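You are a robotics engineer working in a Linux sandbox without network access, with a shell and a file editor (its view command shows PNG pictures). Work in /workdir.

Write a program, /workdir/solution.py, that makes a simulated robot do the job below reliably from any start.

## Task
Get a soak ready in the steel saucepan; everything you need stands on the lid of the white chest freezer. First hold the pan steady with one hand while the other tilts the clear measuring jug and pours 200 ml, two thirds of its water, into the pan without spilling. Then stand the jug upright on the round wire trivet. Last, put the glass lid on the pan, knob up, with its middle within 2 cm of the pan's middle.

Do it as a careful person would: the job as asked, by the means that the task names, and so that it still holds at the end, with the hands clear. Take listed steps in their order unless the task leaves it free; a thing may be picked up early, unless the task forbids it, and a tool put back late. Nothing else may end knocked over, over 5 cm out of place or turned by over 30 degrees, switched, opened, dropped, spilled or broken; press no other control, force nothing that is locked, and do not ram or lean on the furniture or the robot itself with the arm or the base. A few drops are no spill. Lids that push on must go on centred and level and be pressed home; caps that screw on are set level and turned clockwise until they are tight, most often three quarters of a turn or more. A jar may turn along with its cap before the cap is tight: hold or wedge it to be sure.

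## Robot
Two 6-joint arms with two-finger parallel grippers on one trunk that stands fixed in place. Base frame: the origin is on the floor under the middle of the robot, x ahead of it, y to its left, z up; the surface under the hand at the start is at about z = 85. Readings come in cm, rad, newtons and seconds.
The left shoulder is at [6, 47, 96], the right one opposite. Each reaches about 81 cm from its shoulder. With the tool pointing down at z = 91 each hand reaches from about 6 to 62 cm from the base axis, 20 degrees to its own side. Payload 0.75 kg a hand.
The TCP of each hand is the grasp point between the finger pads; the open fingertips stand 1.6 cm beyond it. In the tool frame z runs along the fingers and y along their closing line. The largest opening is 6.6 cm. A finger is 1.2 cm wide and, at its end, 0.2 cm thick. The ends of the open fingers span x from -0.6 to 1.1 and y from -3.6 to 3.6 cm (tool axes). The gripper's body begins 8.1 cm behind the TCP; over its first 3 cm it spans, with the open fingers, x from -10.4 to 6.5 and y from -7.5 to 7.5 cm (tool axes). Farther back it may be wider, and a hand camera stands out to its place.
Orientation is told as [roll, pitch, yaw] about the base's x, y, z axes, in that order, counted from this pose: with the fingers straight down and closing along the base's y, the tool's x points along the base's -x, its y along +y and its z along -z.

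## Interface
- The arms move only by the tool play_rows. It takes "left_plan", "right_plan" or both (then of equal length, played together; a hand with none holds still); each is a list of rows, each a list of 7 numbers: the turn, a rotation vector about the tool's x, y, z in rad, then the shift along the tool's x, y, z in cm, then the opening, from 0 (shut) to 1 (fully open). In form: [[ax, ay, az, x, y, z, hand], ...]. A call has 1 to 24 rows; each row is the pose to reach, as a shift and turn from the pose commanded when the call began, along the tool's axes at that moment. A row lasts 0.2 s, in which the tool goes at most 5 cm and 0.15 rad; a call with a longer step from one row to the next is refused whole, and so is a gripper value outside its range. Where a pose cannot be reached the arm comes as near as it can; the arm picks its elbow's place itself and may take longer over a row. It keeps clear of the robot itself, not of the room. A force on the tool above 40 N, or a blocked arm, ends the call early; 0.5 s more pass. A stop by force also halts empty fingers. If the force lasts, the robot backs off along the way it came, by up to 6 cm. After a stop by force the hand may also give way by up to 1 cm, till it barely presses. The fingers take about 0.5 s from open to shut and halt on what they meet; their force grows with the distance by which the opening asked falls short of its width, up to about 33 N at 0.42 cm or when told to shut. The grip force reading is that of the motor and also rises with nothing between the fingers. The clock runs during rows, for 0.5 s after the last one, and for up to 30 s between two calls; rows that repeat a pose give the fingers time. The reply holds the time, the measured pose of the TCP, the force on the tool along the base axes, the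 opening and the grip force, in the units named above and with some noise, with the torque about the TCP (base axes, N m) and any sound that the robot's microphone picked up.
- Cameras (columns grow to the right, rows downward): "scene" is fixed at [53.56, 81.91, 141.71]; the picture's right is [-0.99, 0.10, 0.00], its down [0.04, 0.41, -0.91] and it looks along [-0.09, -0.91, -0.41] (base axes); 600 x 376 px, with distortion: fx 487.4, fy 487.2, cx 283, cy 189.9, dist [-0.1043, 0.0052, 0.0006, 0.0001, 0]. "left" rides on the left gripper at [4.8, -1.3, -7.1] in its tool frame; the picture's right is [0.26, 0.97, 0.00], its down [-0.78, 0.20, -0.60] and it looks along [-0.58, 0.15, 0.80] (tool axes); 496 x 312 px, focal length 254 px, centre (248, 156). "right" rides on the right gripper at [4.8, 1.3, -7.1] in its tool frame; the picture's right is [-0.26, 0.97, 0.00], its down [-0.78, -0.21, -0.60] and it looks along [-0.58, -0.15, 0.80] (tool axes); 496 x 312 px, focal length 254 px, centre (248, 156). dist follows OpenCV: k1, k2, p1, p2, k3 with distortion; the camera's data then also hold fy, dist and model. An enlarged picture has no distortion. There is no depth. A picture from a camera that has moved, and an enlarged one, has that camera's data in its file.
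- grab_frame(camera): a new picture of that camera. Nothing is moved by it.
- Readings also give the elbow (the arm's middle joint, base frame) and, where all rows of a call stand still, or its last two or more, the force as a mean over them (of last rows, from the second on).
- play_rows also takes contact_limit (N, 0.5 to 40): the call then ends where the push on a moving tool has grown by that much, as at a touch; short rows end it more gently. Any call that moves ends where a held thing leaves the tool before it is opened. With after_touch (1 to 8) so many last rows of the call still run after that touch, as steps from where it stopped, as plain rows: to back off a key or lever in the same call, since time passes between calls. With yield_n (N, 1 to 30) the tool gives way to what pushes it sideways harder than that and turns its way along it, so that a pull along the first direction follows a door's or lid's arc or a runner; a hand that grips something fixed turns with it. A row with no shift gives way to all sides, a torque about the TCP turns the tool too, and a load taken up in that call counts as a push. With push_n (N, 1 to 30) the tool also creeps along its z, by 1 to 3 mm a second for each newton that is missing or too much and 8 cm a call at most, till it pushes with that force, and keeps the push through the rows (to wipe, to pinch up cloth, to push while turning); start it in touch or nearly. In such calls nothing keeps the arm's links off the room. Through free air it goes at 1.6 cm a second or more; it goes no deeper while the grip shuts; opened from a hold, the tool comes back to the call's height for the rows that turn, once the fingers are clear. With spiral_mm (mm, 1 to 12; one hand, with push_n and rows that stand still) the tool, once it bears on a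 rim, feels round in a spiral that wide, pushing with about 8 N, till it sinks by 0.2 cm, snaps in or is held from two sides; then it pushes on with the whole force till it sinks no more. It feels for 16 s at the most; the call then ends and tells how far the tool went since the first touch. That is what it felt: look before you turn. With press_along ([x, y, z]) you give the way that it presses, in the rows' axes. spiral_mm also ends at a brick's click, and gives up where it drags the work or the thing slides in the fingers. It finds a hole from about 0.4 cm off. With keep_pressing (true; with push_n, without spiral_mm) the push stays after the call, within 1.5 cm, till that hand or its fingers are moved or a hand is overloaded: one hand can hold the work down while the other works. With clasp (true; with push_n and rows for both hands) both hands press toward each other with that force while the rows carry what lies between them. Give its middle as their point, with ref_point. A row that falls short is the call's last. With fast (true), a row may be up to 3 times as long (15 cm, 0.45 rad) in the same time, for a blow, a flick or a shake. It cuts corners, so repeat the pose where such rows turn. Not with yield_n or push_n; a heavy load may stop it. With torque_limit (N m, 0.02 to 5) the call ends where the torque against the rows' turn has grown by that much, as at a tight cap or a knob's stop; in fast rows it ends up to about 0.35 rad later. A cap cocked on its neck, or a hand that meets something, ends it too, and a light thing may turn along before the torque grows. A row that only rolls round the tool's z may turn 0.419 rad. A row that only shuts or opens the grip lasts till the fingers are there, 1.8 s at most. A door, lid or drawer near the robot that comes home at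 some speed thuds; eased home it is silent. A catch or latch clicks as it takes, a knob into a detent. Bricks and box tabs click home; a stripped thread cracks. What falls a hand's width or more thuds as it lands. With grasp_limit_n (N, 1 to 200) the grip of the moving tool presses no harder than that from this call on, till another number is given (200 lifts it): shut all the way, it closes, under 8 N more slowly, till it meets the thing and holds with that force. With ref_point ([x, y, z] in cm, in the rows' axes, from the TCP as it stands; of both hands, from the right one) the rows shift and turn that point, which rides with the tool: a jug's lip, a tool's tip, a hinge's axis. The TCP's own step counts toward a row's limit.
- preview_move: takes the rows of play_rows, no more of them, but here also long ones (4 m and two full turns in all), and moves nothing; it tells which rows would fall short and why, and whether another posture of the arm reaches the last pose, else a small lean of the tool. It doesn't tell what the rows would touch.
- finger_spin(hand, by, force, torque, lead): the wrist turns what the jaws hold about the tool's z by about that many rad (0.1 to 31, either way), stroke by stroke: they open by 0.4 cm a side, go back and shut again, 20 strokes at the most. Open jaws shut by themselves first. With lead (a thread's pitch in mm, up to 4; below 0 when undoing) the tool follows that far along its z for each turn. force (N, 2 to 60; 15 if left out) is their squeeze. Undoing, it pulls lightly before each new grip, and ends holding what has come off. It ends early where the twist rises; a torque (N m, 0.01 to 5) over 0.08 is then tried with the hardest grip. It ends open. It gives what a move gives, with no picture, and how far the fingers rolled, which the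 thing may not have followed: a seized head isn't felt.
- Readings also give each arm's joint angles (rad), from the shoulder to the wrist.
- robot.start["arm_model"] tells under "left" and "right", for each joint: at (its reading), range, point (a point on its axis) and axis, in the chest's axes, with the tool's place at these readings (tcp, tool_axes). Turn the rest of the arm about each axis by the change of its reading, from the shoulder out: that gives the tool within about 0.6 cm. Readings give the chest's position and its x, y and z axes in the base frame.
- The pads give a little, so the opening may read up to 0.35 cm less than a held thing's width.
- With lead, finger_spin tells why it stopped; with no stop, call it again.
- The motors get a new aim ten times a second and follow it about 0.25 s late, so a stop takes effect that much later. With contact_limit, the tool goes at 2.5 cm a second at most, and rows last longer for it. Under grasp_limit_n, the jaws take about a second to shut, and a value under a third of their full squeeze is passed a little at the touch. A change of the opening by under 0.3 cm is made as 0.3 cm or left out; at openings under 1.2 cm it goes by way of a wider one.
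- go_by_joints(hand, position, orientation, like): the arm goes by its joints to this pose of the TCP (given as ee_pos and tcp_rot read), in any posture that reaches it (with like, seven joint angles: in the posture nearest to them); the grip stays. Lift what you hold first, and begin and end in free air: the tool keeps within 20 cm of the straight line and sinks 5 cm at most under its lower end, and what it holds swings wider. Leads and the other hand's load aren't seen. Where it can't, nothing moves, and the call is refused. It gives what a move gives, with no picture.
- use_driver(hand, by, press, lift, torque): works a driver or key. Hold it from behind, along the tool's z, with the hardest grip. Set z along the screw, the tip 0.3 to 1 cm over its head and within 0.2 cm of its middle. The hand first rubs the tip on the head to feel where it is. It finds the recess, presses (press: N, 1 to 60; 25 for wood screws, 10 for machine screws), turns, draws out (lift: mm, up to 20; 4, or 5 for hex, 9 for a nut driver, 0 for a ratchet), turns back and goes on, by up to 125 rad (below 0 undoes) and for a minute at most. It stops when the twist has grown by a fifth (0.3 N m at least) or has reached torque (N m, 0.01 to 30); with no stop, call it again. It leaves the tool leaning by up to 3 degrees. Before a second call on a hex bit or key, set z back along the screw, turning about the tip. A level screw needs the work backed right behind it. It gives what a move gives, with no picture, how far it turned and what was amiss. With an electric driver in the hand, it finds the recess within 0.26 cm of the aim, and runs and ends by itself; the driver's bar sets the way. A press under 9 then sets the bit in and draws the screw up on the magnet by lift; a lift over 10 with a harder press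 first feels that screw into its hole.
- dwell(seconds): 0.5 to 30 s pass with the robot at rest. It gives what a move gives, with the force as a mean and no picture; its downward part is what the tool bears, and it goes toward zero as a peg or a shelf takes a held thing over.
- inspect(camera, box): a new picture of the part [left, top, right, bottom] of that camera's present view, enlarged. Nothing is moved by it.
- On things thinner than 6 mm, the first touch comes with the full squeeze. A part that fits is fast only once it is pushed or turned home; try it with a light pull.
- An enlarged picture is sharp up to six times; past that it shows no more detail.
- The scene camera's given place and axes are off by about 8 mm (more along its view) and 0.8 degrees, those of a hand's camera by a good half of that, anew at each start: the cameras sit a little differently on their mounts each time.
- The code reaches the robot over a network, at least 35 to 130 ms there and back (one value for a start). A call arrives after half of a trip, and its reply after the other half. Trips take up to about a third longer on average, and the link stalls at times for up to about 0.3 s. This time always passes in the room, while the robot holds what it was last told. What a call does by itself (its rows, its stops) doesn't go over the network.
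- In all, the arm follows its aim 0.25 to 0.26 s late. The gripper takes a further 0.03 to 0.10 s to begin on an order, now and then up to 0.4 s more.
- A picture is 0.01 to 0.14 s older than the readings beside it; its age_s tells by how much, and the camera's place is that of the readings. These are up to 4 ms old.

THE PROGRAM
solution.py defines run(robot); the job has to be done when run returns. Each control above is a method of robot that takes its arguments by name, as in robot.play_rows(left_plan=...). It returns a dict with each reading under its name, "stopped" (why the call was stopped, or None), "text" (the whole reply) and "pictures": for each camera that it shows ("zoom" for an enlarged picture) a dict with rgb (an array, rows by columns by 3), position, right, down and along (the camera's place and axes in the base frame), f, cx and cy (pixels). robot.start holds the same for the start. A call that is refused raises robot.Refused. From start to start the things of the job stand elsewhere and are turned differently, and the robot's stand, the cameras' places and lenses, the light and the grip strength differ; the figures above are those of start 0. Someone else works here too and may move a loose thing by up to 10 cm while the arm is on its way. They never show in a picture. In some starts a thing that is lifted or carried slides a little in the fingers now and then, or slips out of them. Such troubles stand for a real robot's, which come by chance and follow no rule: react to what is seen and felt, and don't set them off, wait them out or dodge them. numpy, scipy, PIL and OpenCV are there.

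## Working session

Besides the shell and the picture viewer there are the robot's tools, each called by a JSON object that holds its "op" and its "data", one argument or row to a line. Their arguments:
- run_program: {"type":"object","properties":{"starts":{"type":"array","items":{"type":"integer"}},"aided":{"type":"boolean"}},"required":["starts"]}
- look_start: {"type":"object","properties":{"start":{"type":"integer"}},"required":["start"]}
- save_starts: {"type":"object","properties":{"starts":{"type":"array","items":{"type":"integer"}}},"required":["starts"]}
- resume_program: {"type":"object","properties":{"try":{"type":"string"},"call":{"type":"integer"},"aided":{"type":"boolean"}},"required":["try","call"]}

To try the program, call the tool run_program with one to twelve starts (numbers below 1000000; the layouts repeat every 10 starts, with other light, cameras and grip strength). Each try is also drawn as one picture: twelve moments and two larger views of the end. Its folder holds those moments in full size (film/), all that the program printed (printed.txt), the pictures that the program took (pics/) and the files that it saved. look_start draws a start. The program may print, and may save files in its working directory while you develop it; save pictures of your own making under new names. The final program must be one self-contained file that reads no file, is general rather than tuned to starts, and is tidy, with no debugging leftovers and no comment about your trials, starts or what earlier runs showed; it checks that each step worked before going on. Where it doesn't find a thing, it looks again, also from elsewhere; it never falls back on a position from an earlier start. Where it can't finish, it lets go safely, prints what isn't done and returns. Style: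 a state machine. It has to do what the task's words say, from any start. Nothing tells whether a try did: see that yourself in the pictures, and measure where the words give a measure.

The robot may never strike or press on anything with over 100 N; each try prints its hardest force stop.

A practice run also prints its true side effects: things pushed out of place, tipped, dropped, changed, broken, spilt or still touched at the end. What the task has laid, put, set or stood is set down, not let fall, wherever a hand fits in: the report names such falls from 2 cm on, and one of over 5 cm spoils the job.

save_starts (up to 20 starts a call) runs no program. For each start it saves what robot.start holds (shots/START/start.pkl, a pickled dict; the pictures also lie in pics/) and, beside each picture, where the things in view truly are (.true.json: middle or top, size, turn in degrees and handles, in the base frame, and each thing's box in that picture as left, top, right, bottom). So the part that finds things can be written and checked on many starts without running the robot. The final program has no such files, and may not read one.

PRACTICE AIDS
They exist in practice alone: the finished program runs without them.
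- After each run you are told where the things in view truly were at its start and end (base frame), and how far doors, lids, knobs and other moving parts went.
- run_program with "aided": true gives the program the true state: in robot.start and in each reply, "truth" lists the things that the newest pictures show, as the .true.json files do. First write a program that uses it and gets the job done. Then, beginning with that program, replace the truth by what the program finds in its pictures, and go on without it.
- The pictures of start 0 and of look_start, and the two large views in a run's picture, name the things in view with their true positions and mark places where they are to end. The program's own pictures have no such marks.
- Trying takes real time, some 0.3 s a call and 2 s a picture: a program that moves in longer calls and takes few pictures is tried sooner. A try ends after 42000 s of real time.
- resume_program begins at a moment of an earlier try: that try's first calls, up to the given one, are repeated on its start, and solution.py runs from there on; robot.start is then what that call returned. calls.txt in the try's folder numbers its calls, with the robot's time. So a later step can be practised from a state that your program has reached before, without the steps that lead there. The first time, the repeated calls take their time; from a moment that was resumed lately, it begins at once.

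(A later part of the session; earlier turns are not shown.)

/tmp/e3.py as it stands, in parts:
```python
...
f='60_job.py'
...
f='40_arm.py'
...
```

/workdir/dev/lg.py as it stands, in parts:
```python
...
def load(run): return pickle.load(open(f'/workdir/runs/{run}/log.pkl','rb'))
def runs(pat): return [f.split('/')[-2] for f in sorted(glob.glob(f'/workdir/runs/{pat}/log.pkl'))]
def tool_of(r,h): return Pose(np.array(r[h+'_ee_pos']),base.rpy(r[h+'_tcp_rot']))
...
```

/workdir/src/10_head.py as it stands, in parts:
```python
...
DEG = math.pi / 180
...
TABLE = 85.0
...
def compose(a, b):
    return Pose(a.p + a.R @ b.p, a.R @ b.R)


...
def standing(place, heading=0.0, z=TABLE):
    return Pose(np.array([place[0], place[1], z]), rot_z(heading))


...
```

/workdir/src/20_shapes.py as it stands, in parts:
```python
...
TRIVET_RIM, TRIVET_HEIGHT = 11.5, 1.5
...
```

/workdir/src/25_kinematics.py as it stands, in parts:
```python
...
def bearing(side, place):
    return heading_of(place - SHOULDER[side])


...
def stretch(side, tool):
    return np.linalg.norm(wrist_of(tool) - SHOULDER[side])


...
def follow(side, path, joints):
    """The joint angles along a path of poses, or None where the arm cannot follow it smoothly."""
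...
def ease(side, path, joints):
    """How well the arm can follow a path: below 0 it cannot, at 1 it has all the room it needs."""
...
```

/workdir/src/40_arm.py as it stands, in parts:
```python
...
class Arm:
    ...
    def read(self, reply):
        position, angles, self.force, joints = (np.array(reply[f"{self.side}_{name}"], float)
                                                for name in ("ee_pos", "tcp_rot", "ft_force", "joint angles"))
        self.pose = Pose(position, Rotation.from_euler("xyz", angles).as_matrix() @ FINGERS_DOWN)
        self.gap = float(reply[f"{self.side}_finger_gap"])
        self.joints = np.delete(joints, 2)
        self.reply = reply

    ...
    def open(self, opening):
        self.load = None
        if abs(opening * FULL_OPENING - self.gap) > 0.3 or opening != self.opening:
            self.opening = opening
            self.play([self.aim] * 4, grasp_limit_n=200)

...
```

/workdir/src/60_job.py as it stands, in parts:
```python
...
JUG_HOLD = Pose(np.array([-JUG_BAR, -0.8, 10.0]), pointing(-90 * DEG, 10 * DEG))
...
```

```bash
cd /workdir; cat dev/lg.py; cat /tmp/tr.py; cat dev/hooks.py; ls runs | tail -60
```

```text
import sys;sys.path.insert(0,'/workdir/dev')
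from vt import *
import base
def load(run): return pickle.load(open(f'/workdir/runs/{run}/log.pkl','rb'))
def runs(pat): return [f.split('/')[-2] for f in sorted(glob.glob(f'/workdir/runs/{pat}/log.pkl'))]
def tool_of(r,h): return Pose(np.array(r[h+'_ee_pos']),base.rpy(r[h+'_tcp_rot']))
def tj(T):
    o=T['measuring jug'];c=np.array(o['centre']);h=np.array(o['handles'][0])-c;t=o['tilt']*DEG
    psi=np.arctan2(-h[1],-h[0]);e=np.arctan2(h[2],np.hypot(h[0],h[1]))-np.arctan2(.75,8.05)
    if t>35*DEG: psi=(o['yaw']+180)*DEG;e=t
    R=rot_z(psi)@rot_y(e);return Pose(c-R@[-1.35,0,7.25],R)
def tru(T,n): return tj(T) if n=='jug' else truth(T,n)
def pics(L):
    "yields (call entry, view with the mask used, fits made on it)"
    cur=None
    for e in L:
        if e['kind']=='call' and e['reply'].get('pictures'):
            if cur: yield cur
            cur=(e,[])
        elif e['kind']=='fit' and cur: cur[1].append(e)
    if cur: yield cur
def view_of(e,f=None):
    v=View(list(e['reply']['pictures'].values())[0])
    if f: v.eye=f['eye'].copy();v.clear=np.unpackbits(f['clear'])[:v.clear.size].reshape(v.clear.shape).astype(np.float32)
    return v
def res(f):
    r=f['result'];r=r[0] if isinstance(r,list) else r
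    return Fit(**r) if isinstance(r,dict) else r
def trace(run,a=0,b=999,fits=True):
    for e in load(run):
        if e['kind']=='call':
            n=e['n'];T=e['truth']
            if not a<=n<=b: continue
            r=e['reply'];kw=e['kw']
            if 'clock' in r:
                h=kw.get('hand') or('left' if 'left_plan' in kw else 'right');rows=kw.get(h+'_plan')
                print(n,e['state'],e['name'][:4],h[0],len(rows) if rows else '',r['clock'],np.array(r[h+'_ee_pos']),'gap',r[h+'_finger_gap'],'F',np.array(r[h+'_ft_force']),'q',np.delete(r[h+'_joint angles'],2),r['stopped'] or '')
            else: print(n,e['state'],e['name'],kw.get('camera'),{k.split()[-1][:3]:(o.get('centre'),o.get('yaw'),o.get('tilt')) for o in r.get('truth',[]) for k in [o['name']] if k in('measuring jug','saucepan lid')} if not fits else '')
        elif e['kind']=='fit' and a<=n<=b and fits:
            f=res(e);nm=e['shape'].replace('round_','').replace('_band','')
            if e['fn']=='water_level': print('     water',round(volume_at(f[0])),round(f[1],2));continue
            if nm not in RS: continue
            t=tru(T,nm);print('    ',e['fn'],e['shape'],f'{f.score:.2f} {f.seen:.2f}',err(f,t)[:3],np.round(err(f,t)[3:],1),f"cpu {e['cpu']:.1f}")
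if __name__=='__main__': trace(sys.argv[1],*map(int,sys.argv[2:]))
import sys;sys.path.insert(0,'/workdir/dev')
from lg import *
run,h,a,b=sys.argv[1],sys.argv[2],int(sys.argv[3]),int(sys.argv[4])
for e in load(run):
    if e['kind']=='call' and a<=e['n']<=b and 'clock' in e['reply'] and e['name']!='dwell' and (h+'_plan' in e['kw'] or e['kw'].get('hand')==h):
        r=e['reply'];t=tool_of(r,h);F=np.array(r[h+'_ft_force']);rad=unit(wrist_of(t)-SHOULDER[h])
        o=e['truth'].get('measuring jug' if h=='right' else 'saucepan lid',{})
        print(e['n'],e['state'][:7],len(e['kw'].get(h+'_plan',[])),t.p.round(1),f"st {stretch(h,t):.1f} F {F} rad {F@rad:.0f}",np.delete(r[h+'_joint angles'],2),o.get('centre'),o.get('tilt'),(r['stopped'] or '')[:18],r.get('sound',''))


# ================================================================ development hooks
import pickle, time, traceback, builtins
np.set_printoptions(precision=2, suppress=True, linewidth=200)
LOG, TRUTH, NOTES = [], {}, []
DEV = dict(pour=True, stop=None)
#DEVFLAGS


class Spy:
    def __init__(s, robot):
        s.robot, s.start, s.Refused, s.last, s.n = robot, robot.start, robot.Refused, robot.start, 0
        TRUTH.update({o['name']: o for o in robot.start.get('truth', [])})

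    def __getattr__(s, name):
        def call(**kw):
            r = getattr(s.robot, name)(**kw)
            s.n += 1
            TRUTH.update({o['name']: o for o in r.get('truth', [])})
            if 'clock' in r: s.last = r
            LOG.append(dict(kind='call', n=s.n, state=JOB[0].state.name if JOB else '', name=name, kw=kw, reply=r,
                            last={k: v for k, v in s.last.items() if k.startswith(('left', 'right', 'clock'))},
                            truth=dict(TRUTH)))
            return r
        return call


JOB = []
DEPTH = [0]
def spy_on(name):
    inner = globals()[name]
    def outer(view, *a, **k):
        DEPTH[0] += 1
        t = time.process_time()
        try: r = inner(view, *a, **k)
        finally: DEPTH[0] -= 1
        if DEPTH[0] == 0:
            sh = a[0]; sh = getattr(getattr(sh, 'func', sh), '__name__', '')
            pl = lambda x: [pl(y) for y in x] if isinstance(x, list) else (dict(x._asdict()) if hasattr(x, '_asdict') else x)
            LOG.append(dict(kind='fit', fn=name, shape=sh, result=pl(r), eye=view.eye.copy(), cpu=time.process_time() - t,
                            args=[pl(x) for x in a if not callable(x)], state=JOB[0].state.name if JOB else '',
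                            clear=np.packbits(view.clear > 0)))
        return r
    globals()[name] = outer
for _n in ('fit_near', 'find_round', 'fit_turned', 'water_level', 'polish'): spy_on(_n)


def state_hook(name):
    inner = getattr(Job, name)
    def outer(self):
        if DEV['stop'] == name: return State.END
        t = self.robot.last.get('clock')
        NOTES.append(f"{name}@{self.robot.n}/{t}")
        try: return inner(self)
        finally:
            LOG.append(dict(kind='state', name=name, truth=dict(TRUTH), error=self.scene.error.copy(), volume=self.volume, fill=self.fill,
                            places={x.name: x.place and tuple(x.place[:2]) for x in (self.jug, self.pan, self.lid, self.trivet)}))
    setattr(Job, name, outer)
for _s in State:
    if _s is not State.END: state_hook(_s.name.lower())

_sight = Job.sight_jug
def sight_hook(self):
    before = tuple(self.carry.jug_at(self.right.pose))
    r = _sight(self)
    LOG.append(dict(kind='sight', state=self.state.name, before=before, after=tuple(self.carry.jug_at(self.right.pose)), ok=r is not None, truth=dict(TRUTH),
                    pan=tuple(self.pan.place), error=self.scene.error.copy()))
    return r
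Job.sight_jug = sight_hook

if not DEV['pour']:
    top_tilt = lambda volume, wanted, ready: ready + 1.0
    SHORT_MEASURE = 1000
    _set = Job.set_volume
    Job.set_volume = lambda self, v: _set(self, self.fill)

if DEV.get('gauge'):
    SAME_MEASURE = 0
    _held = Job.held_water
    def held_hook(self, pose):
        w = _held(self, pose); print('water', w and round(w - self.fill), end='; '); return w
    Job.held_water = held_hook

if DEV.get('short'):
    _top = top_tilt
    def top_tilt(volume, wanted, ready):
        return _top(volume, wanted, ready)
    WRIST_GIVE = DEV['short']

if DEV.get('room'):
    _room = gripper_room
    gripper_room = lambda tool, place: _room(tool, place) - max(0, place.p[0] - 41) * 2

if DEV.get('hold'):
    def plan_knob_hold(place, pan_place, joints):
        heading = bearing("left", place.p) - heading_of(place.R[:, 0])
        best = None
        for aside in range(0, -46, -5):
            hold = Pose(KNOB_GRIP * UP, pointing(heading + aside * DEG, DEV['hold'][0] * DEG))
            st = stretch('left', compose(place, hold))
            if best is None or abs(st - DEV['hold'][1]) < best[0]: best = abs(st - DEV['hold'][1]), hold, aside, st
        print('forced hold', best[2:])
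        return best[1], 2.5

if DEV.get('cycles'):
    def cycles(self):
        arm = self.left
        start, aim0 = arm.pose, arm.aim
        inward = -toward(bearing('left', start.p))
        low = shifted(aim0, 7 * UP)
        high = shifted(aim0, 19 * UP + 4.0 * inward)
        home = shifted(aim0, 19 * UP + 14.0 * inward)
        def line(a, b, ts): return [Pose(a.p + t * (b.p - a.p), a.R) for t in ts]
        def go(rows):
            try: arm.play(rows); return '.'
            except Setback as s: return 'S' + str(s).split()[8] + '/' + str(len(rows))
        even = lambda n: np.arange(1, n + 1) / n
        eased = lambda n: np.sin(even(n) * math.pi / 2)
        profiles = dict(abrupt=line(low, high, even(10)), eased=line(low, high, eased(15)), slow=line(low, high, even(22)),
                        fast=line(low, high, even(5)), through=line(low, high, even(10)) + line(high, home, even(7)))
        out = {k: [] for k in profiles}; back = []
        def reset():
            r = ''
            for _ in range(6):
                r += go(line(arm.aim, low, eased(20)))
                if r[-1] == '.': break
            return r
        back.append(reset())
        for k in range(3):
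            for name, rows in profiles.items():
                out[name].append(go(rows) + f"({arm.force @ unit(wrist_of(arm.pose) - SHOULDER['left']):.0f},{stretch('left', arm.pose):.1f})")
                back.append(reset())
        print(out, ' '.join(back))
        return State.END
    Job.place_lid = cycles

if DEV.get('droplid'):
    _hover = Job.hover_lid
    def hover_hook(self):
        _hover(self)
        if self.visits[State.PLACE_LID] == 1:
            self.left.reach(shifted(self.left.pose, np.array(DEV['droplid'])), 1.0, passes=1)
            self.left.opening = 1.0; self.left.play([self.left.aim] * 4)
            self.lid.place = self.left.load_pose(); self.left.load = None
            raise Setback('dev drop')
    Job.hover_lid = hover_hook

if DEV.get('dropjug'):
    _carry = Job.carry_jug
    def carry_hook(self, goal):
        _carry(self, goal)
        if self.state.name == DEV['dropjug'] and self.visits[self.state] == 1:
            self.right.opening = 0.6; self.right.play([self.right.aim] * 4)
            self.jug.place = self.right.load_pose(); self.right.load = None
            raise Setback('dev drop')
    Job.carry_jug = carry_hook


def run(robot):
    spy = Spy(robot)
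    try:
        JOB.append(Job(spy))
        if DEV.get('lid_only'):
            j = JOB[0]; j.left.park(); j.right.park()
            for t in (j.pan, j.lid): j.scene.find(t)
            j.undone = ['putting the lid on']; j.state = State.TAKE_LID
        JOB[0].run()
    except Exception:
        print(traceback.format_exc()[-900:])
    finally:
        print(' '.join(NOTES), spy.last.get('clock'))
        pickle.dump(LOG, open('log.pkl', 'wb'))
016_start119
018_start120
019_start120
020_start120
021_start118
021_start120
021_start121
021_start124
021_start126
022_start130
022_start134
023_start132
023_start137
024_start300
024_start303
024_start307
025_start310
025_start311
025_start312
025_start313
025_start314
025_start315
025_start316
025_start317
025_start318
025_start319
025_start323
025_start327
026_start400
026_start401
026_start402
026_start403
026_start404
026_start405
026_start406
026_start407
026_start408
026_start409
027_start310
027_start400
027_start404
027_start406
028_start406
029_start406
030_start310
030_start316
030_start400
030_start406
031_start400
031_start404
031_start406
031_start411
031_start412
031_start413
031_start415
031_start417
031_start418
031_start419
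031_start420
031_start424
```

```bash
cd /workdir; cat > /tmp/sd.py <<'E'
import sys;sys.path.insert(0,'/workdir/dev')
from lg import *
which=sys.argv[1]
h,st,nm=('right','PLACE_JUG','measuring jug') if which=='jug' else ('left','PLACE_LID','saucepan lid')
for pat in sys.argv[2:]:
  for run in runs(pat):
    L=[e for e in load(run) if e['kind']=='call' and e['state']==st and h+'_plan' in e['kw']]
    # set-down steps: 2 rows, mostly downward, gripper shut
    seqs=[];cur=[]
    for i,e in enumerate(L):
        rows=e['kw'][h+'_plan'];R=tool_of(e['last'],h).R
        d=R@np.array(rows[-1][3:6])
        if rows[-1][6]==0 and -0.75<d[2]<-0.45 and len(rows) in(2,3) and np.abs(rows[-1][:3]).max()<1e-6:
            if not cur: cur=[L[i-2],L[i-1]]
            cur.append(e)
        elif cur: seqs.append(cur+[e]);cur=[]
    for s in seqs:
        if len(s)<4: continue
        z=np.array([e['reply'][h+'_ee_pos'][2] for e in s]);F=np.array([e['reply'][h+'_ft_force'][2] for e in s])
        o=[e['truth'].get(nm,{}) for e in s]
        print(run,s[0]['n'],'st %.1f'%stretch(h,tool_of(s[-1]['reply'],h)))
        print('   dz',' '.join('%5.2f'%x for x in np.r_[0,-np.diff(z)]))
        print('   Fz',' '.join('%5.1f'%x for x in F))
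        print('   z ',' '.join('%5.1f'%x.get('centre',[0,0,0])[2] for x in o))
        print('   ti',' '.join('%5.1f'%x.get('tilt',0) for x in o))
E
python3 /tmp/sd.py jug '031*' '025*' 2>&1 | head -150
```

```text
031_start400 84 st 47.4
   dz  0.00  1.51  0.51  0.62  0.34  0.07  0.11  0.07
   Fz  -2.1   2.4   1.8   0.7   3.9   5.3   7.0   2.0
   z   96.6  95.2  94.7  94.0  93.8  93.8  93.9  93.9
   ti   0.0   1.0   1.0   1.0   1.0   2.0   2.0   3.0
031_start404 143 st 49.3
   dz  0.00  1.49  0.40  0.62  0.65  0.29  0.39  0.24  0.05  0.68  0.06  0.52  0.11  0.27  0.77  0.80 -2.84
   Fz  -1.9   1.0   1.7   1.5   1.8   2.5   3.4   5.0   7.0   6.0  10.1   9.0  13.3  14.9  13.1  10.7  -8.6
   z   97.4  95.9  95.4  94.8  94.2  94.0  93.9  93.8  93.8  94.1  94.2  94.3  94.3  94.4  94.4  94.4  93.8
   ti   3.0   3.0   3.0   3.0   3.0   3.0   1.0   1.0   1.0   8.0   8.0  13.0  13.0  15.0  21.0  26.0   1.0
031_start404 166 st 48.0
   dz  0.00 -0.00 -0.04  0.19  0.65  0.63  0.62  0.64  0.58  0.14  0.17  0.09  0.12  0.08
   Fz  -9.8  -2.4   1.0   2.7   1.1   2.3   1.7   2.9   2.2   3.6   5.4   7.6   9.8   2.9
   z   97.0  97.1  97.2  97.1  96.4  95.8  95.2  94.5  93.9  93.9  93.9  94.0  94.0  94.0
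   ti   1.0   1.0   2.0   2.0   2.0   2.0   2.0   2.0   2.0   2.0   3.0   4.0   4.0   5.0
031_start406 96 st 44.1
   dz  0.00  1.26  0.64  0.68  0.39  0.09  0.10  0.02
   Fz  -2.7   1.4   1.2   1.4   2.0   3.7   8.0   1.6
   z   96.7  95.4  94.8  94.2  93.8  93.8  93.9  93.9
   ti   1.0   0.0   0.0   0.0   0.0   1.0   2.0   2.0
031_start411 84 st 47.1
   dz  0.00  0.08  0.59  0.60  0.59  0.47  0.09  0.11  0.06
   Fz  -7.2   2.0   2.0   2.1   1.7   2.0   5.2   7.2   1.6
   z   95.9  96.1  95.5  94.9  94.3  93.8  93.9  93.9  94.0
   ti   0.0   1.0   1.0   2.0   1.0   2.0   3.0   3.0   4.0
031_start412 80 st 45.3
   dz  0.00  1.42  0.58  0.51  0.10  0.06  0.08
   Fz   0.4   1.8   1.9   3.4   4.2   6.7   0.8
   z   96.2  94.9  94.3  93.8  93.9  93.9  93.9
   ti   0.0   1.0   1.0   1.0   2.0   2.0   3.0
031_start413 117 st 45.7
   dz  0.00  0.14  0.71  0.61  0.49  0.43  0.04  0.03  0.09
   Fz  -6.3   2.3   2.1   1.8   0.9   3.0   6.3   9.5   1.2
   z   96.1  96.1  95.3  94.7  94.2  93.8  93.8  93.9  93.9
   ti   1.0   1.0   1.0   1.0   1.0   1.0   2.0   2.0   3.0
031_start415 151 st 48.5
   dz  0.00  0.81  0.54  0.65  0.55  0.47  0.05  0.06  0.10
   Fz  -3.1   1.6   2.0   1.9   1.6   2.7   5.5   8.1   2.9
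   z   96.7  96.0  95.5  94.8  94.2  93.8  93.8  93.9  93.9
   ti   0.0   1.0   1.0   1.0   1.0   1.0   2.0   2.0   3.0
031_start417 99 st 48.2
   dz  0.00  0.85  0.67  0.54  0.40  0.08  0.07  0.09
   Fz  -3.1   1.6   1.0   1.7   2.8   4.6   7.8   2.8
   z   96.2  95.4  94.8  94.2  93.8  93.9  93.9  93.9
   ti   0.0   1.0   1.0   1.0   1.0   2.0   3.0   3.0
031_start418 130 st 49.6
   dz  0.00  1.63  0.50  0.41  0.55  0.12  0.08  0.04
   Fz  -0.1   1.1   1.4   1.7   0.8   5.1   7.2   0.6
   z   96.9  95.3  94.8  94.4  93.8  93.9  93.9  93.9
   ti   1.0   1.0   1.0   1.0   1.0   2.0   3.0   3.0
031_start419 101 st 46.1
   dz  0.00  1.56  0.46  0.68  0.50  0.03  0.10  0.05
   Fz  -0.6   1.6   2.7   2.4   4.0   4.6   7.8   0.0
   z   97.0  95.4  95.0  94.3  93.8  93.9  93.9  93.9
   ti   1.0   1.0   1.0   1.0   1.0   2.0   2.0   2.0
031_start420 83 st 47.5
   dz  0.00  1.32  0.47  0.61  0.56  0.18  0.13  0.19  0.13  0.15  0.19  0.08  0.11 -0.00
   Fz  -2.3   1.3   2.4   1.8   1.7   4.5   6.5   9.9  11.8  13.5  14.8  16.9  18.7  10.2
   z   96.7  95.5  95.0  94.4  93.9  93.8  93.9  94.0  94.0  94.1  94.1  94.1  94.2  94.2
   ti   1.0   1.0   1.0   1.0   1.0   1.0   2.0   4.0   5.0   6.0   8.0   8.0   9.0   9.0
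031_start424 140 st 49.3
   dz  0.00  1.60  0.45  0.54  0.03  0.13  0.03
   Fz   0.3   1.4   1.6   1.9   6.1   7.3   1.4
   z   96.3  94.6  94.2  93.8  93.8  93.9  93.9
   ti   1.0   1.0   1.0   0.0   1.0   2.0   2.0
025_start310 69 st 47.5
   dz  0.00  0.63  0.57  0.71  0.46  0.31  0.11  0.11  0.07
   Fz  -5.2   1.3   2.3   1.9   1.2   3.0   4.6   8.0   2.3
   z   96.3  95.7  95.2  94.4  94.0  93.8  93.8  93.9  93.9
   ti   1.0   0.0   0.0   0.0   0.0   0.0   1.0   2.0   3.0
025_start311 68 st 48.6
   dz  0.00  1.34  0.60  0.59  0.64  0.06  0.04  0.03
   Fz  -1.9   1.9   1.8   1.1   2.9   4.5   8.3   0.7
   z   96.9  95.6  95.0  94.4  93.8  93.8  93.8  93.9
   ti   0.0   0.0   0.0   1.0   0.0   1.0   2.0   2.0
025_start312 68 st 44.7
   dz  0.00  1.60  0.66  0.50  0.36  0.07  0.15  0.04
   Fz  -1.9   1.7   3.0   2.5   4.1   6.2   6.6   1.1
   z   96.8  95.3  94.7  94.2  93.9  93.9  93.9  94.0
   ti   1.0   1.0   1.0   1.0   2.0   3.0   4.0   4.0
025_start313 123 st 45.9
   dz  0.00  1.54  0.67  0.55  0.53  0.06  0.04  0.07
   Fz   0.4   0.6   1.2   1.6   2.0   5.5   7.7   1.3
   z   97.2  95.6  94.9  94.4  93.8  93.9  93.9  93.9
   ti   1.0   1.0   1.0   1.0   1.0   2.0   2.0   3.0
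025_start314 66 st 48.0
   dz  0.00  1.48  0.56  0.53  0.58  0.07  0.14  0.03
   Fz  -1.4   1.6   1.2   2.3   3.0   5.2   7.5   1.8
   z   96.9  95.5  95.0  94.4  93.9  93.9  93.9  93.9
   ti   1.0   1.0   2.0   2.0   2.0   2.0   3.0   3.0
025_start315 134 st 48.6
   dz  0.00  1.42  0.52  0.60  0.76  0.29  0.11  0.06  0.08
   Fz  -1.0   2.0   1.0   1.3   1.9   3.5   4.0   6.9   1.4
   z   97.3  96.0  95.4  94.9  94.1  93.8  93.9  93.9  93.9
   ti   1.0   1.0   1.0   1.0   1.0   1.0   2.0   3.0   3.0
025_start316 70 st 43.7
   dz  0.00  1.57  0.62  0.72  0.27  0.07  0.17  0.09
   Fz  -2.3   2.1   1.7   1.5   2.0   4.9   7.6   0.7
   z   96.9  95.4  94.8  94.1  93.8  93.8  93.9  93.9
   ti   1.0   1.0   1.0   1.0   1.0   1.0   3.0   3.0
025_start317 86 st 49.6
   dz  0.00  1.63  0.61  0.60  0.09  0.12  0.10
   Fz   0.1   0.5   1.0   2.4   3.3   6.8   1.5
   z   96.7  95.1  94.4  93.8  93.8  93.9  93.9
   ti   1.0   1.0   1.0   1.0   2.0   2.0   3.0
025_start318 125 st 48.8
   dz  0.00  1.29  0.55  0.55  0.44  0.03  0.11  0.06
   Fz  -2.1   2.8   1.9   1.3   2.6   5.1   9.0   1.6
   z   96.6  95.4  94.8  94.2  93.8  93.9  93.9  93.9
   ti   1.0   1.0   1.0   1.0   2.0   2.0   3.0   3.0
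025_start319 88 st 46.4
   dz  0.00  1.75  0.65  0.72  0.07  0.01  0.09
   Fz  -0.9   2.3   2.2   1.8   4.4   6.5   1.0
   z   96.9  95.2  94.5  93.8  93.8  93.8  93.8
   ti   1.0   0.0   0.0   0.0   1.0   1.0   1.0
025_start323 106 st 45.8
   dz  0.00  0.60  0.59  0.60  0.38  0.05  0.12  0.07
   Fz  -5.4   1.7   1.6   1.4   3.3   5.0   7.9   2.4
   z   95.9  95.3  94.7  94.2  93.8  93.8  93.8  93.9
   ti   2.0   1.0   0.0   1.0   0.0   1.0   2.0   2.0
025_start327 88 st 47.9
   dz  0.00  1.37  0.47  0.58  0.18  0.04  0.08
   Fz  -4.0   0.6   1.8   0.7   3.5   5.9   0.2
   z   96.3  94.9  94.5  93.9  93.8  93.8  93.8
   ti   1.0   1.0   1.0   1.0   1.0   1.0   2.0
```

```bash
cd /workdir; python3 /tmp/sd.py lid '031*' '025*' '026*' 2>&1 | grep -v '^   ti' | head -170
```

```text
031_start400 139 st 40.4
   dz  0.00  1.66  0.63  0.23  0.45 -0.00  0.05  0.18
   Fz  -3.1   2.6   2.7   5.5   5.9   9.0  12.4   4.2
   z  100.0  98.2  97.6  97.3  96.8  96.8  96.8  96.6
031_start404 222 st 41.3
   dz  0.00  0.41  0.38  0.20  0.61  0.54  0.66  0.46  0.29  0.17  0.10  0.09  0.13
   Fz -10.3   2.9   2.2   3.9   5.1   4.7   3.6   5.0   5.4   8.1  11.8  15.7   5.7
   z  100.5 100.1  99.7  99.5  98.9  98.4  97.7  97.3  97.0  96.8  96.8  96.7  96.6
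031_start406 148 st 46.1
   dz  0.00  0.39  0.71  0.67  0.52  0.61  0.05  0.45  0.06  0.02  0.16
   Fz  -7.5   2.9   3.8   3.1   2.9   3.2   6.1   6.8   8.1  12.1   4.8
   z  100.3  99.9  99.2  98.5  97.9  97.3  97.3  96.8  96.7  96.7  96.6
031_start411 135 st 42.3
   dz  0.00  2.37  0.67  0.16  0.33  0.07  0.09  0.03
   Fz   3.3   3.6   3.7   6.2   6.6   7.9  13.7   4.6
   z  100.4  97.9  97.3  97.1  96.8  96.7  96.6  96.6
031_start412 132 st 44.0
   dz  0.00  2.33  0.52  0.19  0.55  0.27  0.03  0.01 -0.01
   Fz   1.2   3.7   3.4   5.5   5.1   7.8  11.2  13.6   6.3
   z  100.3  98.1  97.5  97.4  96.8  96.6  96.6  96.6  96.6
031_start413 167 st 46.7
   dz  0.00  2.15  0.60  0.33  0.16  0.37  0.02  0.08 -0.00
   Fz  -2.0   3.9   4.5   5.9   8.4   9.7  14.4  16.0   5.2
   z  100.2  98.0  97.4  97.1  96.9  96.6  96.6  96.5  96.5
031_start415 203 st 40.8
   dz  0.00  0.51  0.17  0.54  0.61  0.67  0.43  0.15  0.37  0.13  0.19  0.02  0.03
   Fz  -7.6   2.2   4.1   4.1   4.1   3.7   4.2   5.3   7.4  10.0  12.8  16.1   6.8
   z  100.4  99.9  99.7  99.2  98.6  97.9  97.4  97.3  96.9  96.8  96.6  96.6  96.6
031_start417 178 st 42.3
   dz  0.00  2.40  0.69  0.36  0.40  0.23  0.09  0.03 -0.00
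   Fz   1.9   4.7   4.4   5.9   5.7  10.8  11.8  15.2   5.0
   z  100.6  98.2  97.5  97.2  96.8  96.6  96.5  96.5  96.5
031_start418 194 st 43.2
   dz  0.00  1.95  0.55  0.68  0.29  0.52  0.02 -0.01  0.02
   Fz  -6.8   3.9   4.2   4.7   5.1   8.7  11.7  14.3   3.2
   z  100.5  98.5  98.0  97.3  97.0  96.5  96.5  96.5  96.5
031_start419 152 st 46.7
   dz  0.00  2.22  0.59  0.21  0.40  0.14  0.02 -0.00
   Fz  -0.5   3.5   3.5   5.2   6.5  11.0  14.5   4.0
   z  100.1  97.9  97.3  97.1  96.7  96.6  96.6  96.6
031_start420 148 st 40.8
   dz  0.00  2.01  0.61  0.35  0.50  0.24 -0.02  0.02
   Fz   0.4   3.3   3.1   4.2   5.2   6.4  10.9   4.1
   z  100.4  98.4  97.7  97.4  96.8  96.6  96.6  96.6
031_start424 191 st 44.0
   dz  0.00  1.56  0.08  0.05  0.09
   Fz  -1.9   0.5   1.9   3.6  -9.1
   z  100.5  98.9  98.8  98.8  98.7
025_start310 124 st 41.8
   dz  0.00  2.26  0.11  0.07  0.19
   Fz   1.6   3.7   6.8   9.2   1.5
   z   99.6  97.2  97.1  97.0  96.9
025_start311 119 st 41.4
   dz  0.00  2.34  0.58  0.15  0.45  0.11 -0.01  0.01
   Fz   3.2   2.5   3.4   5.7   7.2   9.5  13.6   4.9
   z  100.3  97.9  97.3  97.2  96.7  96.6  96.6  96.6
025_start312 120 st 44.0
   dz  0.00  1.71  0.54  0.61  0.32  0.39  0.08  0.10  0.07
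   Fz  -3.6   3.8   3.8   3.8   4.6   7.3   8.5  11.0   2.8
   z  100.3  98.6  98.1  97.5  97.2  96.8  96.7  96.7  96.6
025_start313 173 st 48.5
   dz  0.00  2.47  0.78  0.42  0.20  0.11  0.01  0.02
   Fz   2.8   3.0   3.0   4.7   5.0   7.4   9.2   3.9
   z  100.6  98.1  97.3  96.9  96.7  96.6  96.6  96.6
025_start314 116 st 39.6
   dz  0.00  2.35  0.52  0.27  0.54  0.26  0.03  0.02 -0.00
   Fz   0.2   3.0   4.3   4.5   5.1   8.5  12.0  14.4   6.3
   z  100.8  98.4  97.9  97.6  97.1  96.9  96.9  96.9  96.9
025_start315 189 st 40.4
   dz  0.00  0.32  0.01  0.59  0.64  0.61  0.56  0.38  0.28  0.16  0.09  0.03
   Fz -11.7   1.8   3.9   4.3   4.0   2.8   4.0   5.3   7.3   8.3  12.3   3.7
   z  100.3  99.9  99.9  99.3  98.7  98.0  97.5  97.1  96.8  96.7  96.6  96.6
025_start316 120 st 46.1
   dz  0.00  2.08  0.55  0.20  0.32  0.18 -0.04  0.02
   Fz  -0.9   3.0   2.8   5.1   7.4   8.8  12.2   5.5
   z   99.9  97.8  97.2  97.0  96.7  96.5  96.5  96.5
025_start317 141 st 43.0
   dz  0.00  1.66  0.59  0.61  0.28  0.37  0.14  0.01 -0.04
   Fz   2.5   3.9   4.1   5.2   6.1   8.2  12.5  15.4   2.4
   z  100.2  98.5  97.9  97.3  97.0  96.7  96.6  96.6  96.6
025_start318 191 st 40.7
   dz  0.00  1.66  0.62  0.63  0.34  0.05  0.05  0.01
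   Fz  -2.8   4.1   3.9   3.5   5.7   7.1  10.1   3.4
   z  100.5  98.8  98.2  97.5  97.2  97.2  97.1  97.1
025_start318 237 st 42.1
   dz  0.00  1.04  0.40  0.40  0.50  0.65  0.36  0.40  0.23  0.12  0.13 -0.00
   Fz  -7.2   2.9   3.4   4.3   3.9   4.5   6.5   7.5   8.2  11.5  16.4   4.5
   z  100.7  99.7  99.2  98.8  98.3  97.7  97.3  97.0  96.8  96.7  96.6  96.6
025_start319 138 st 46.8
   dz  0.00  2.11  0.58  0.39  0.17  0.33 -0.00 -0.00 -0.00
   Fz  -5.2   4.9   4.3   4.4   6.8   9.2  13.6  16.1   6.1
   z  100.2  98.1  97.5  97.1  96.9  96.6  96.6  96.6  96.6
025_start323 156 st 46.4
   dz  0.00  1.96  0.52  0.47  0.23  0.27  0.11 -0.00 -0.00
   Fz  -4.9   5.1   5.0   6.2   7.0  11.0  14.3  17.1   5.2
   z  100.0  98.1  97.5  97.1  96.8  96.6  96.5  96.5  96.5
025_start327 139 st 42.4
   dz  0.00  1.83  0.46  0.66  0.29  0.42  0.20  0.09  0.01 -0.00
   Fz  -8.3   4.6   4.7   5.4   6.6   7.0  10.0  14.3  17.1   4.8
   z  100.4  98.6  98.1  97.5  97.2  96.8  96.6  96.5  96.5  96.5
```

```bash
cd /workdir; python3 /tmp/sd.py jug '026*' 2>&1 | grep -v '^   ti\|^   z' | head -60; python3 /tmp/tr.py 031_start424 right 40 100 | cut -c1-190
```

```text
42 TAKE_JU 6 [ 34.  -17.   95.3] st 34.7 F [-1.6  2.6  5.6] rad 3 [ 1.32  0.36  2.12 -1.52  1.4   2.52] [35.1, -8.8, 92.2] 0  
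43 TAKE_JU 1 [ 34.2 -17.   94.8] st 34.7 F [-1.1 -0.2  5.4] rad -0 [ 1.32  0.37  2.12 -1.54  1.4   2.53] [35.1, -8.8, 92.2] 0  
44 TAKE_JU 7 [ 34.2 -16.8  94.4] st 34.8 F [ -2.  -10.6   3.5] rad -11 [ 1.32  0.39  2.11 -1.54  1.4   2.52] [35.0, -9.1, 92.2] 0  
45 TAKE_JU 6 [ 34.1 -16.5  97. ] st 35.5 F [  1.2  -2.1 -14.7] rad -4 [ 1.32  0.32  2.08 -1.5   1.4   2.36] [35.0, -9.2, 93.7] 8  
46 TAKE_JU 3 [ 34.2 -16.3  98.9] st 35.8 F [ -0.4  -1.1 -14.5] rad -4 [ 1.32  0.28  2.07 -1.51  1.41  2.37] [35.2, -8.8, 96.1] 4  
48 POUR 12 [ 56.8 -16.6 101.2] st 41.0 F [-15.5  -9.   -3.3] rad -18 [ 0.64  0.35  1.85 -2.52  0.53  2.8 ] [53.7, -10.7, 96.1] 14  
50 POUR 8 [ 55.  -11.6 104.1] st 43.5 F [ -3.5  -4.3 -11. ] rad -8 [ 0.79  0.39  1.74 -2.22  0.68  1.94] [53.2, -7.7, 96.8] 33  
51 POUR 4 [ 54.5 -10.2 106.2] st 44.8 F [  1.   -0.5 -13.4] rad -3 [ 0.83  0.39  1.67 -2.11  0.71  1.74] [53.1, -6.4, 98.7] 35  
53 POUR 4 [ 53.8  -7.6 109.3] st 46.9 F [ -2.4  -1.9 -13.1] rad -7 [ 0.88  0.39  1.57 -1.97  0.69  1.46] [52.3, -4.6, 101.4] 41  
55 POUR 2 [ 53.   -6.2 110.6] st 47.5 F [-7.5 -9.6 -9.6] rad -15 [ 0.9   0.38  1.54 -1.97  0.69  1.36] [51.8, -3.8, 102.4] 46  
57 POUR 3 [ 52.4  -4.4 111.1] st 48.2 F [-12.3 -17.5  -6.4] rad -22 [ 0.93  0.41  1.49 -1.97  0.69  1.28] [51.5, -2.6, 102.7] 50  
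59 POUR 1 [ 52.6  -4.  109.8] st 48.4 F [-10.9 -17.5  -4. ] rad -21 [ 0.93  0.43  1.49 -1.96  0.69  1.26] [51.6, -2.3, 101.3] 51  
60 POUR 4 [ 52.6  -3.9 109.9] st 48.5 F [-5.1 -6.8 -1.4] rad -9 [ 0.93  0.44  1.48 -1.96  0.69  1.27] [51.6, -2.2, 101.4] 50  
61 POUR 10 [ 56.5 -16.6 101.5] st 40.3 F [2.4 3.5 4. ] rad 5 [ 0.66  0.39  1.88 -2.6   0.74  2.77] [53.8, -9.7, 97.8] 2  
62 MEASURE 6 [ 62.9 -18.9  99.7] st 48.3 F [-15.3 -14.2  -0.1] rad -21 [ 0.69  0.64  1.49 -2.    0.93  2.32] [63.4, -11.5, 96.0] 2  
65 MEASURE 3 [ 60.9 -17.4 104.8] st 52.7 F [-16.4 -18.6  -3.3] rad -25 [ 0.79  0.69  1.23 -1.69  1.19  2.  ] [63.3, -10.2, 101.0] 2  
68 MEASURE 2 [ 59.4 -17.  102.8] st 54.7 F [-17.9 -21.5  -2.7] rad -28 [ 0.84  0.81  1.09 -1.62  1.38  1.98] [63.1, -10.2, 99.0] 1  
71 MEASURE 18 [ 56.7 -16.7  98.6] st 52.2 F [-15.7 -17.5  -1.7] rad -24 [ 0.88  0.78  1.26 -1.62  1.39  2.04] [59.8, -10.1, 94.3] 6 stopped in row 4 ( 
74 MEASURE 4 [ 63.4 -17.4  98.5] st 49.9 F [ 18.8  17.2 -12.8] rad 25 [ 0.71  0.71  1.4  -1.95  0.96  2.27] [64.0, -10.0, 94.7] 2  
77 MEASURE 4 [ 60.9 -17.8 104.5] st 52.0 F [  0.2  -2.8 -13.6] rad -4 [ 0.79  0.67  1.27 -1.71  1.17  2.02] [63.3, -10.7, 100.7] 2  
80 MEASURE 2 [ 59.  -16.9 105.6] st 54.7 F [-17.4 -21.6  -5.1] rad -28 [ 0.84  0.76  1.09 -1.63  1.38  1.97] [62.7, -10.0, 102.1] 1  
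83 MEASURE 17 [ 56.2 -16.5 100.4] st 51.9 F [-12.8 -15.5  -3.7] rad -20 [ 0.89  0.74  1.28 -1.63  1.39  2.02] [59.3, -10.0, 95.8] 7 stopped in row 4 ( 
86 MEASURE 4 [ 63.8 -17.8  99.1] st 49.7 F [ 17.9  17.1 -12.8] rad 24 [ 0.7   0.7   1.41 -1.99  0.95  2.3 ] [64.3, -10.4, 95.2] 3  
89 MEASURE 4 [ 60.8 -17.8 104.3] st 52.0 F [  0.1  -1.5 -14.6] rad -3 [ 0.79  0.68  1.27 -1.72  1.18  2.06] [63.1, -10.6, 100.5] 2  
92 MEASURE 2 [ 59.2 -17.2 105.6] st 54.7 F [-18.1 -20.9  -4.8] rad -28 [ 0.84  0.76  1.09 -1.64  1.39  2.  ] [62.9, -10.3, 102.1] 2  
95 MEASURE 17 [ 56.  -16.4 100.5] st 51.8 F [-14.2 -16.2  -3.4] rad -22 [ 0.89  0.74  1.28 -1.64  1.4   2.04] [59.1, -9.8, 95.9] 7 stopped in row 4 ( 
98 MEASURE 4 [ 63.5 -17.9  98.7] st 49.6 F [ 19.5  16.4 -12.7] rad 25 [ 0.7   0.71  1.42 -1.99  0.96  2.33] [64.1, -10.5, 94.9] 2  
```

```bash
cd /workdir; cat > /tmp/sd2.py <<'E'
import sys;sys.path.insert(0,'/workdir/dev')
from lg import *
import pickle,os
if not os.path.exists('/tmp/sd2.pkl'):
  out=[]
  for run in runs('0[123]*'):
    try: LL=load(run)
    except Exception as x: continue
    for h,st,nm in (('right','PLACE_JUG','measuring jug'),('left','PLACE_LID','saucepan lid')):
      L=[e for e in LL if e['kind']=='call' and e.get('state')==st and h+'_plan' in e['kw']]
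      cur=[]
      for i,e in enumerate(L):
        if h+'_ee_pos' not in e.get('last',{}): continue
        rows=e['kw'][h+'_plan'];R=tool_of(e['last'],h).R
        d=R@np.array(rows[-1][3:6])
        if rows[-1][6]==0 and -0.75<d[2]<-0.45 and len(rows) in(2,3) and np.abs(rows[-1][:3]).max()<1e-6:
            if not cur: cur=[L[i-2],L[i-1]]
            cur.append(e)
        elif cur:
            s=cur;cur=[]
            if len(s)>=4:
                vol=[x['volume'] for x in LL if x['kind']=='state' and 'volume' in x]
                out.append((run,h,vol[-1] if vol else 0,[x['reply'][h+'_ee_pos'][2] for x in s],[x['reply'][h+'_ft_force'][2] for x in s],
                        [x['truth'].get(nm,{}).get('centre',[0,0,0])[2] for x in s],[x['truth'].get(nm,{}).get('tilt',0) for x in s]))
  pickle.dump(out,open('/tmp/sd2.pkl','wb'))
out=pickle.load(open('/tmp/sd2.pkl','rb'))
for run,h,vol,z,F,tz,ti in sorted(out,key=lambda o:(o[1],o[2]>200)):
    sinking=[3.0];stop=None
    for i in range(2,len(z)):
        if z[i-1]-z[i]>0.35: sinking.append(F[i])
        elif F[i]>np.median(sinking)+(4.0 if z[0]-z[i]>1 else 10): stop=i;break
    print(run,h[0],'vol %3.0f'%vol,'n',len(z)-1,'stop',stop,'free',np.round(sinking[1:],1),('z %.1f tilt %s F %.1f'%(tz[stop],ti[stop],F[stop])) if stop else 'LATER last z %.1f F %.1f'%(tz[-1],F[-1]))
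E
python3 /tmp/sd2.py | cut -c1-150
```

```text
021_start118 l vol  82 n 9 stop 7 free [4.9 4.5 5.1 6. ] z 96.6 tilt 0 F 9.9
021_start118 l vol  82 n 6 stop None free [] LATER last z 96.9 F 10.9
021_start118 l vol  82 n 9 stop 9 free [2.8] z 96.8 tilt 2 F 16.7
021_start120 l vol  92 n 8 stop 4 free [4.5 4.2] z 97.2 tilt 4 F 9.1
021_start120 l vol  92 n 6 stop None free [] LATER last z 96.7 F 9.6
021_start121 l vol  86 n 7 stop 6 free [3.7 3.6 4.2] z 96.6 tilt 1 F 10.3
021_start124 l vol  82 n 7 stop 6 free [3.  3.8 3.2] z 96.6 tilt 0 F 7.6
021_start124 l vol  82 n 6 stop None free [] LATER last z 96.9 F 6.5
021_start126 l vol  89 n 5 stop 5 free [3.8 3.6] z 97.3 tilt 5 F 9.4
023_start137 l vol 102 n 7 stop 5 free [4.7 5.8] z 96.6 tilt 0 F 9.2
022_start130 l vol 300 n 6 stop 5 free [4.2 5.8] z 96.6 tilt 0 F 12.6
022_start130 l vol 300 n 6 stop 6 free [] z 96.9 tilt 4 F 13.3
022_start130 l vol 300 n 11 stop 8 free [-0.6] z 97.0 tilt 2 F 7.4
022_start134 l vol 300 n 7 stop 4 free [3.3 5.1] z 96.9 tilt 1 F 7.4
022_start134 l vol 300 n 6 stop None free [5.2] LATER last z 96.8 F 9.3
022_start134 l vol 300 n 6 stop None free [3.5] LATER last z 97.3 F 3.5
025_start310 l vol 298 n 3 stop 3 free [] z 97.0 tilt 3 F 9.2
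025_start311 l vol 298 n 6 stop 5 free [3.4 7.2] z 96.6 tilt 0 F 9.5
025_start312 l vol 298 n 7 stop 6 free [3.8 3.8 7.3] z 96.7 tilt 1 F 8.5
025_start313 l vol 298 n 6 stop 5 free [3.  4.7] z 96.6 tilt 0 F 7.4
025_start314 l vol 298 n 7 stop 5 free [4.3 5.1] z 96.9 tilt 3 F 8.5
025_start315 l vol 294 n 10 stop 9 free [4.3 4.  2.8 4.  5.3] z 96.7 tilt 1 F 8.3
025_start316 l vol 298 n 6 stop 4 free [2.8] z 96.7 tilt 1 F 7.4
025_start317 l vol 299 n 7 stop 6 free [4.1 5.2 8.2] z 96.6 tilt 0 F 12.5
025_start318 l vol 298 n 6 stop 6 free [3.9 3.5] z 97.1 tilt 2 F 10.1
025_start318 l vol 298 n 10 stop 9 free [3.4 4.3 3.9 4.5 6.5 7.5] z 96.7 tilt 1 F 11.5
025_start319 l vol 298 n 7 stop 5 free [4.3 4.4] z 96.6 tilt 0 F 9.2
025_start323 l vol 298 n 7 stop 5 free [5.  6.2] z 96.6 tilt 0 F 11.0
025_start327 l vol 298 n 8 stop 6 free [4.7 5.4 7. ] z 96.6 tilt 0 F 10.0
027_start310 l vol 300 n 4 stop 4 free [5.5] z 97.1 tilt 2 F 9.5
027_start400 l vol 300 n 3 stop 3 free [] z 97.1 tilt 1 F 7.9
027_start404 l vol 300 n 7 stop 6 free [4.1 3.5 4.3] z 96.5 tilt 0 F 9.0
027_start406 l vol 300 n 6 stop 6 free [2.6 3.  2.6] z 96.7 tilt 1 F 8.6
031_start400 l vol 298 n 6 stop 5 free [2.7 5.9] z 96.8 tilt 2 F 9.0
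031_start404 l vol 299 n 11 stop 10 free [2.2 5.1 4.7 3.6 5. ] z 96.8 tilt 2 F 11.8
031_start406 l vol 299 n 9 stop 8 free [3.8 3.1 2.9 3.2 6.8] z 96.7 tilt 1 F 8.1
031_start411 l vol 296 n 6 stop 5 free [3.7] z 96.7 tilt 1 F 7.9
031_start412 l vol 299 n 7 stop 5 free [3.4 5.1] z 96.6 tilt 0 F 7.8
031_start413 l vol 296 n 7 stop 4 free [4.5] z 96.9 tilt 2 F 8.4
031_start415 l vol 298 n 11 stop 9 free [4.1 4.1 3.7 4.2 7.4] z 96.8 tilt 2 F 10.0
031_start417 l vol 296 n 7 stop 5 free [4.4 5.9 5.7] z 96.6 tilt 0 F 10.8
031_start418 l vol 299 n 7 stop 6 free [4.2 4.7 8.7] z 96.5 tilt 0 F 11.7
031_start419 l vol 303 n 6 stop 5 free [3.5 6.5] z 96.6 tilt 0 F 11.0
031_start420 l vol 298 n 6 stop 6 free [3.1 4.2 5.2] z 96.6 tilt 0 F 10.9
031_start424 l vol 298 n 3 stop None free [] LATER last z 98.8 F 3.6
018_start120 r vol 113 n 5 stop None free [4.  4.1] LATER last z 93.9 F 8.0
021_start118 r vol  82 n 9 stop 9 free [4.2 3.6 4.  4.3 3.6] z 93.9 tilt 3 F 8.3
021_start120 r vol  92 n 5 stop 5 free [3.9 3.6] z 93.9 tilt 4 F 8.1
021_start121 r vol  86 n 5 stop 5 free [2.6 4. ] z 93.9 tilt 3 F 7.8
021_start124 r vol  82 n 6 stop 5 free [3.5 2.4] z 93.9 tilt 3 F 7.5
021_start126 r vol  89 n 6 stop 6 free [3.8 3.3 4.3] z 93.9 tilt 3 F 9.2
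023_start137 r vol 102 n 11 stop 10 free [3.1 3.9 3.4 3.7 3.6 2.2 3.7] z 93.7 tilt 0 F 7.7
025_start310 r vol 298 n 7 stop 7 free [2.3 1.9 1.2] z 93.9 tilt 2 F 8.0
025_start311 r vol 298 n 6 stop 6 free [1.8 1.1 2.9] z 93.8 tilt 2 F 8.3
025_start312 r vol 298 n 6 stop None free [3.  2.5 4.1] LATER last z 93.9 F 6.6
025_start313 r vol 298 n 6 stop 6 free [1.2 1.6 2. ] z 93.9 tilt 2 F 7.7
025_start314 r vol 298 n 6 stop 6 free [1.2 2.3 3. ] z 93.9 tilt 3 F 7.5
025_start315 r vol 294 n 7 stop 7 free [1.  1.3 1.9] z 93.9 tilt 3 F 6.9
025_start316 r vol 298 n 6 stop 6 free [1.7 1.5] z 93.9 tilt 3 F 7.6
025_start317 r vol 299 n 5 stop 5 free [1.  2.4] z 93.9 tilt 2 F 6.8
025_start318 r vol 298 n 6 stop 6 free [1.9 1.3 2.6] z 93.9 tilt 3 F 9.0
025_start319 r vol 298 n 5 stop 5 free [2.2 1.8] z 93.8 tilt 1 F 6.5
025_start323 r vol 298 n 6 stop 6 free [1.6 1.4 3.3] z 93.8 tilt 2 F 7.9
025_start327 r vol 298 n 5 stop 5 free [1.8 0.7] z 93.8 tilt 1 F 5.9
031_start400 r vol 298 n 6 stop 6 free [1.8 0.7] z 93.9 tilt 2 F 7.0
031_start404 r vol 299 n 15 stop 8 free [1.7 1.5 1.8 3.4] z 93.8 tilt 1 F 7.0
031_start404 r vol 299 n 12 stop 11 free [1.1 2.3 1.7 2.9 2.2] z 94.0 tilt 4 F 7.6
031_start406 r vol 299 n 6 stop 6 free [1.2 1.4 2. ] z 93.9 tilt 2 F 8.0
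031_start411 r vol 296 n 7 stop 7 free [2.  2.1 1.7 2. ] z 93.9 tilt 3 F 7.2
031_start412 r vol 299 n 5 stop None free [1.9 3.4] LATER last z 93.9 F 6.7
031_start413 r vol 296 n 7 stop 6 free [2.1 1.8 0.9 3. ] z 93.8 tilt 2 F 6.3
031_start415 r vol 298 n 7 stop 7 free [2.  1.9 1.6 2.7] z 93.9 tilt 2 F 8.1
031_start417 r vol 296 n 6 stop 6 free [1.  1.7 2.8] z 93.9 tilt 3 F 7.8
031_start418 r vol 299 n 6 stop 6 free [1.4 1.7 0.8] z 93.9 tilt 3 F 7.2
031_start419 r vol 303 n 6 stop 6 free [2.7 2.4 4. ] z 93.9 tilt 2 F 7.8
031_start420 r vol 298 n 12 stop 6 free [2.4 1.8 1.7] z 93.9 tilt 2 F 6.5
031_start424 r vol 298 n 5 stop 4 free [1.6 1.9] z 93.8 tilt 1 F 6.1
```

```bash
cd /workdir; cat > /tmp/gp.py <<'E'
import sys;sys.path.insert(0,'/workdir')
exec(''.join(open('/workdir/src/'+f).read() for f in sorted(__import__('os').listdir('/workdir/src')) if f.endswith('.py')))
q=np.array([0.66,0.39,1.88,-2.6,0.74,2.77])
for y in (-20,-15,-10):
    p=np.array([63.,y,85])
    for hgt,hd in ((3,48),(4,48),(8,35),(5.5,25),(8,48),(8,56),(8,60),(6,64)):
        t=compose(standing(p,bearing('right',p)+hd*DEG,TABLE+TRIVET_HEIGHT+hgt),JUG_HOLD)
        print(y,hgt,hd,'st %.1f ease %.2f'%(stretch('right',t),ease('right',[t],q)),follow('right',[t],q).round(2))
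E
python3 /tmp/gp.py
```

```text
-20 3 48 st 43.6 ease 1.00 [[ 0.57  0.46  1.73 -1.87  0.9   2.23]]
-20 4 48 st 43.7 ease 1.00 [[ 0.57  0.44  1.72 -1.85  0.89  2.19]]
-20 8 35 st 47.1 ease 1.00 [[ 0.66  0.45  1.56 -1.57  1.15  1.97]]
-20 5.5 25 st 49.2 ease 1.00 [[ 0.72  0.56  1.44 -1.48  1.35  1.98]]
-20 8 48 st 44.7 ease 1.00 [[ 0.57  0.37  1.68 -1.76  0.86  2.06]]
-20 8 56 st 43.8 ease 1.00 [[ 0.5   0.35  1.72 -1.92  0.69  2.14]]
-20 8 60 st 43.6 ease 1.00 [[ 0.47  0.34  1.73 -2.02  0.61  2.21]]
-20 6 64 st 43.1 ease 0.94 [[ 0.43  0.37  1.75 -2.22  0.56  2.38]]
-15 3 48 st 45.8 ease 1.00 [[ 0.63  0.52  1.62 -1.84  0.88  2.17]]
-15 4 48 st 46.0 ease 1.00 [[ 0.63  0.5   1.61 -1.81  0.87  2.14]]
-15 8 35 st 49.3 ease 1.00 [[ 0.72  0.51  1.44 -1.55  1.14  1.91]]
-15 5.5 25 st 51.3 ease 1.00 [[ 0.77  0.64  1.32 -1.47  1.35  1.92]]
-15 8 48 st 46.9 ease 1.00 [[ 0.63  0.44  1.57 -1.73  0.85  2.  ]]
-15 8 56 st 46.0 ease 1.00 [[ 0.57  0.41  1.61 -1.87  0.68  2.08]]
-15 8 60 st 45.9 ease 0.99 [[ 0.54  0.41  1.62 -1.97  0.59  2.14]]
-15 6 64 st 45.3 ease 0.89 [[ 0.5   0.44  1.65 -2.16  0.54  2.31]]
-10 3 48 st 48.4 ease 1.00 [[ 0.69  0.59  1.49 -1.79  0.86  2.1 ]]
-10 4 48 st 48.5 ease 1.00 [[ 0.69  0.58  1.48 -1.77  0.85  2.06]]
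-10 8 35 st 51.7 ease 1.00 [[ 0.78  0.6   1.29 -1.53  1.13  1.84]]
-10 5.5 25 st 53.8 ease 1.00 [[ 0.82  0.73  1.15 -1.46  1.34  1.85]]
-10 8 48 st 49.3 ease 1.00 [[ 0.69  0.52  1.43 -1.68  0.84  1.93]]
-10 8 56 st 48.5 ease 1.00 [[ 0.63  0.49  1.48 -1.81  0.66  2.  ]]
-10 8 60 st 48.4 ease 0.95 [[ 0.6   0.49  1.49 -1.89  0.57  2.05]]
-10 6 64 st 47.9 ease 0.85 [[ 0.57  0.51  1.52 -2.08  0.51  2.22]]
```

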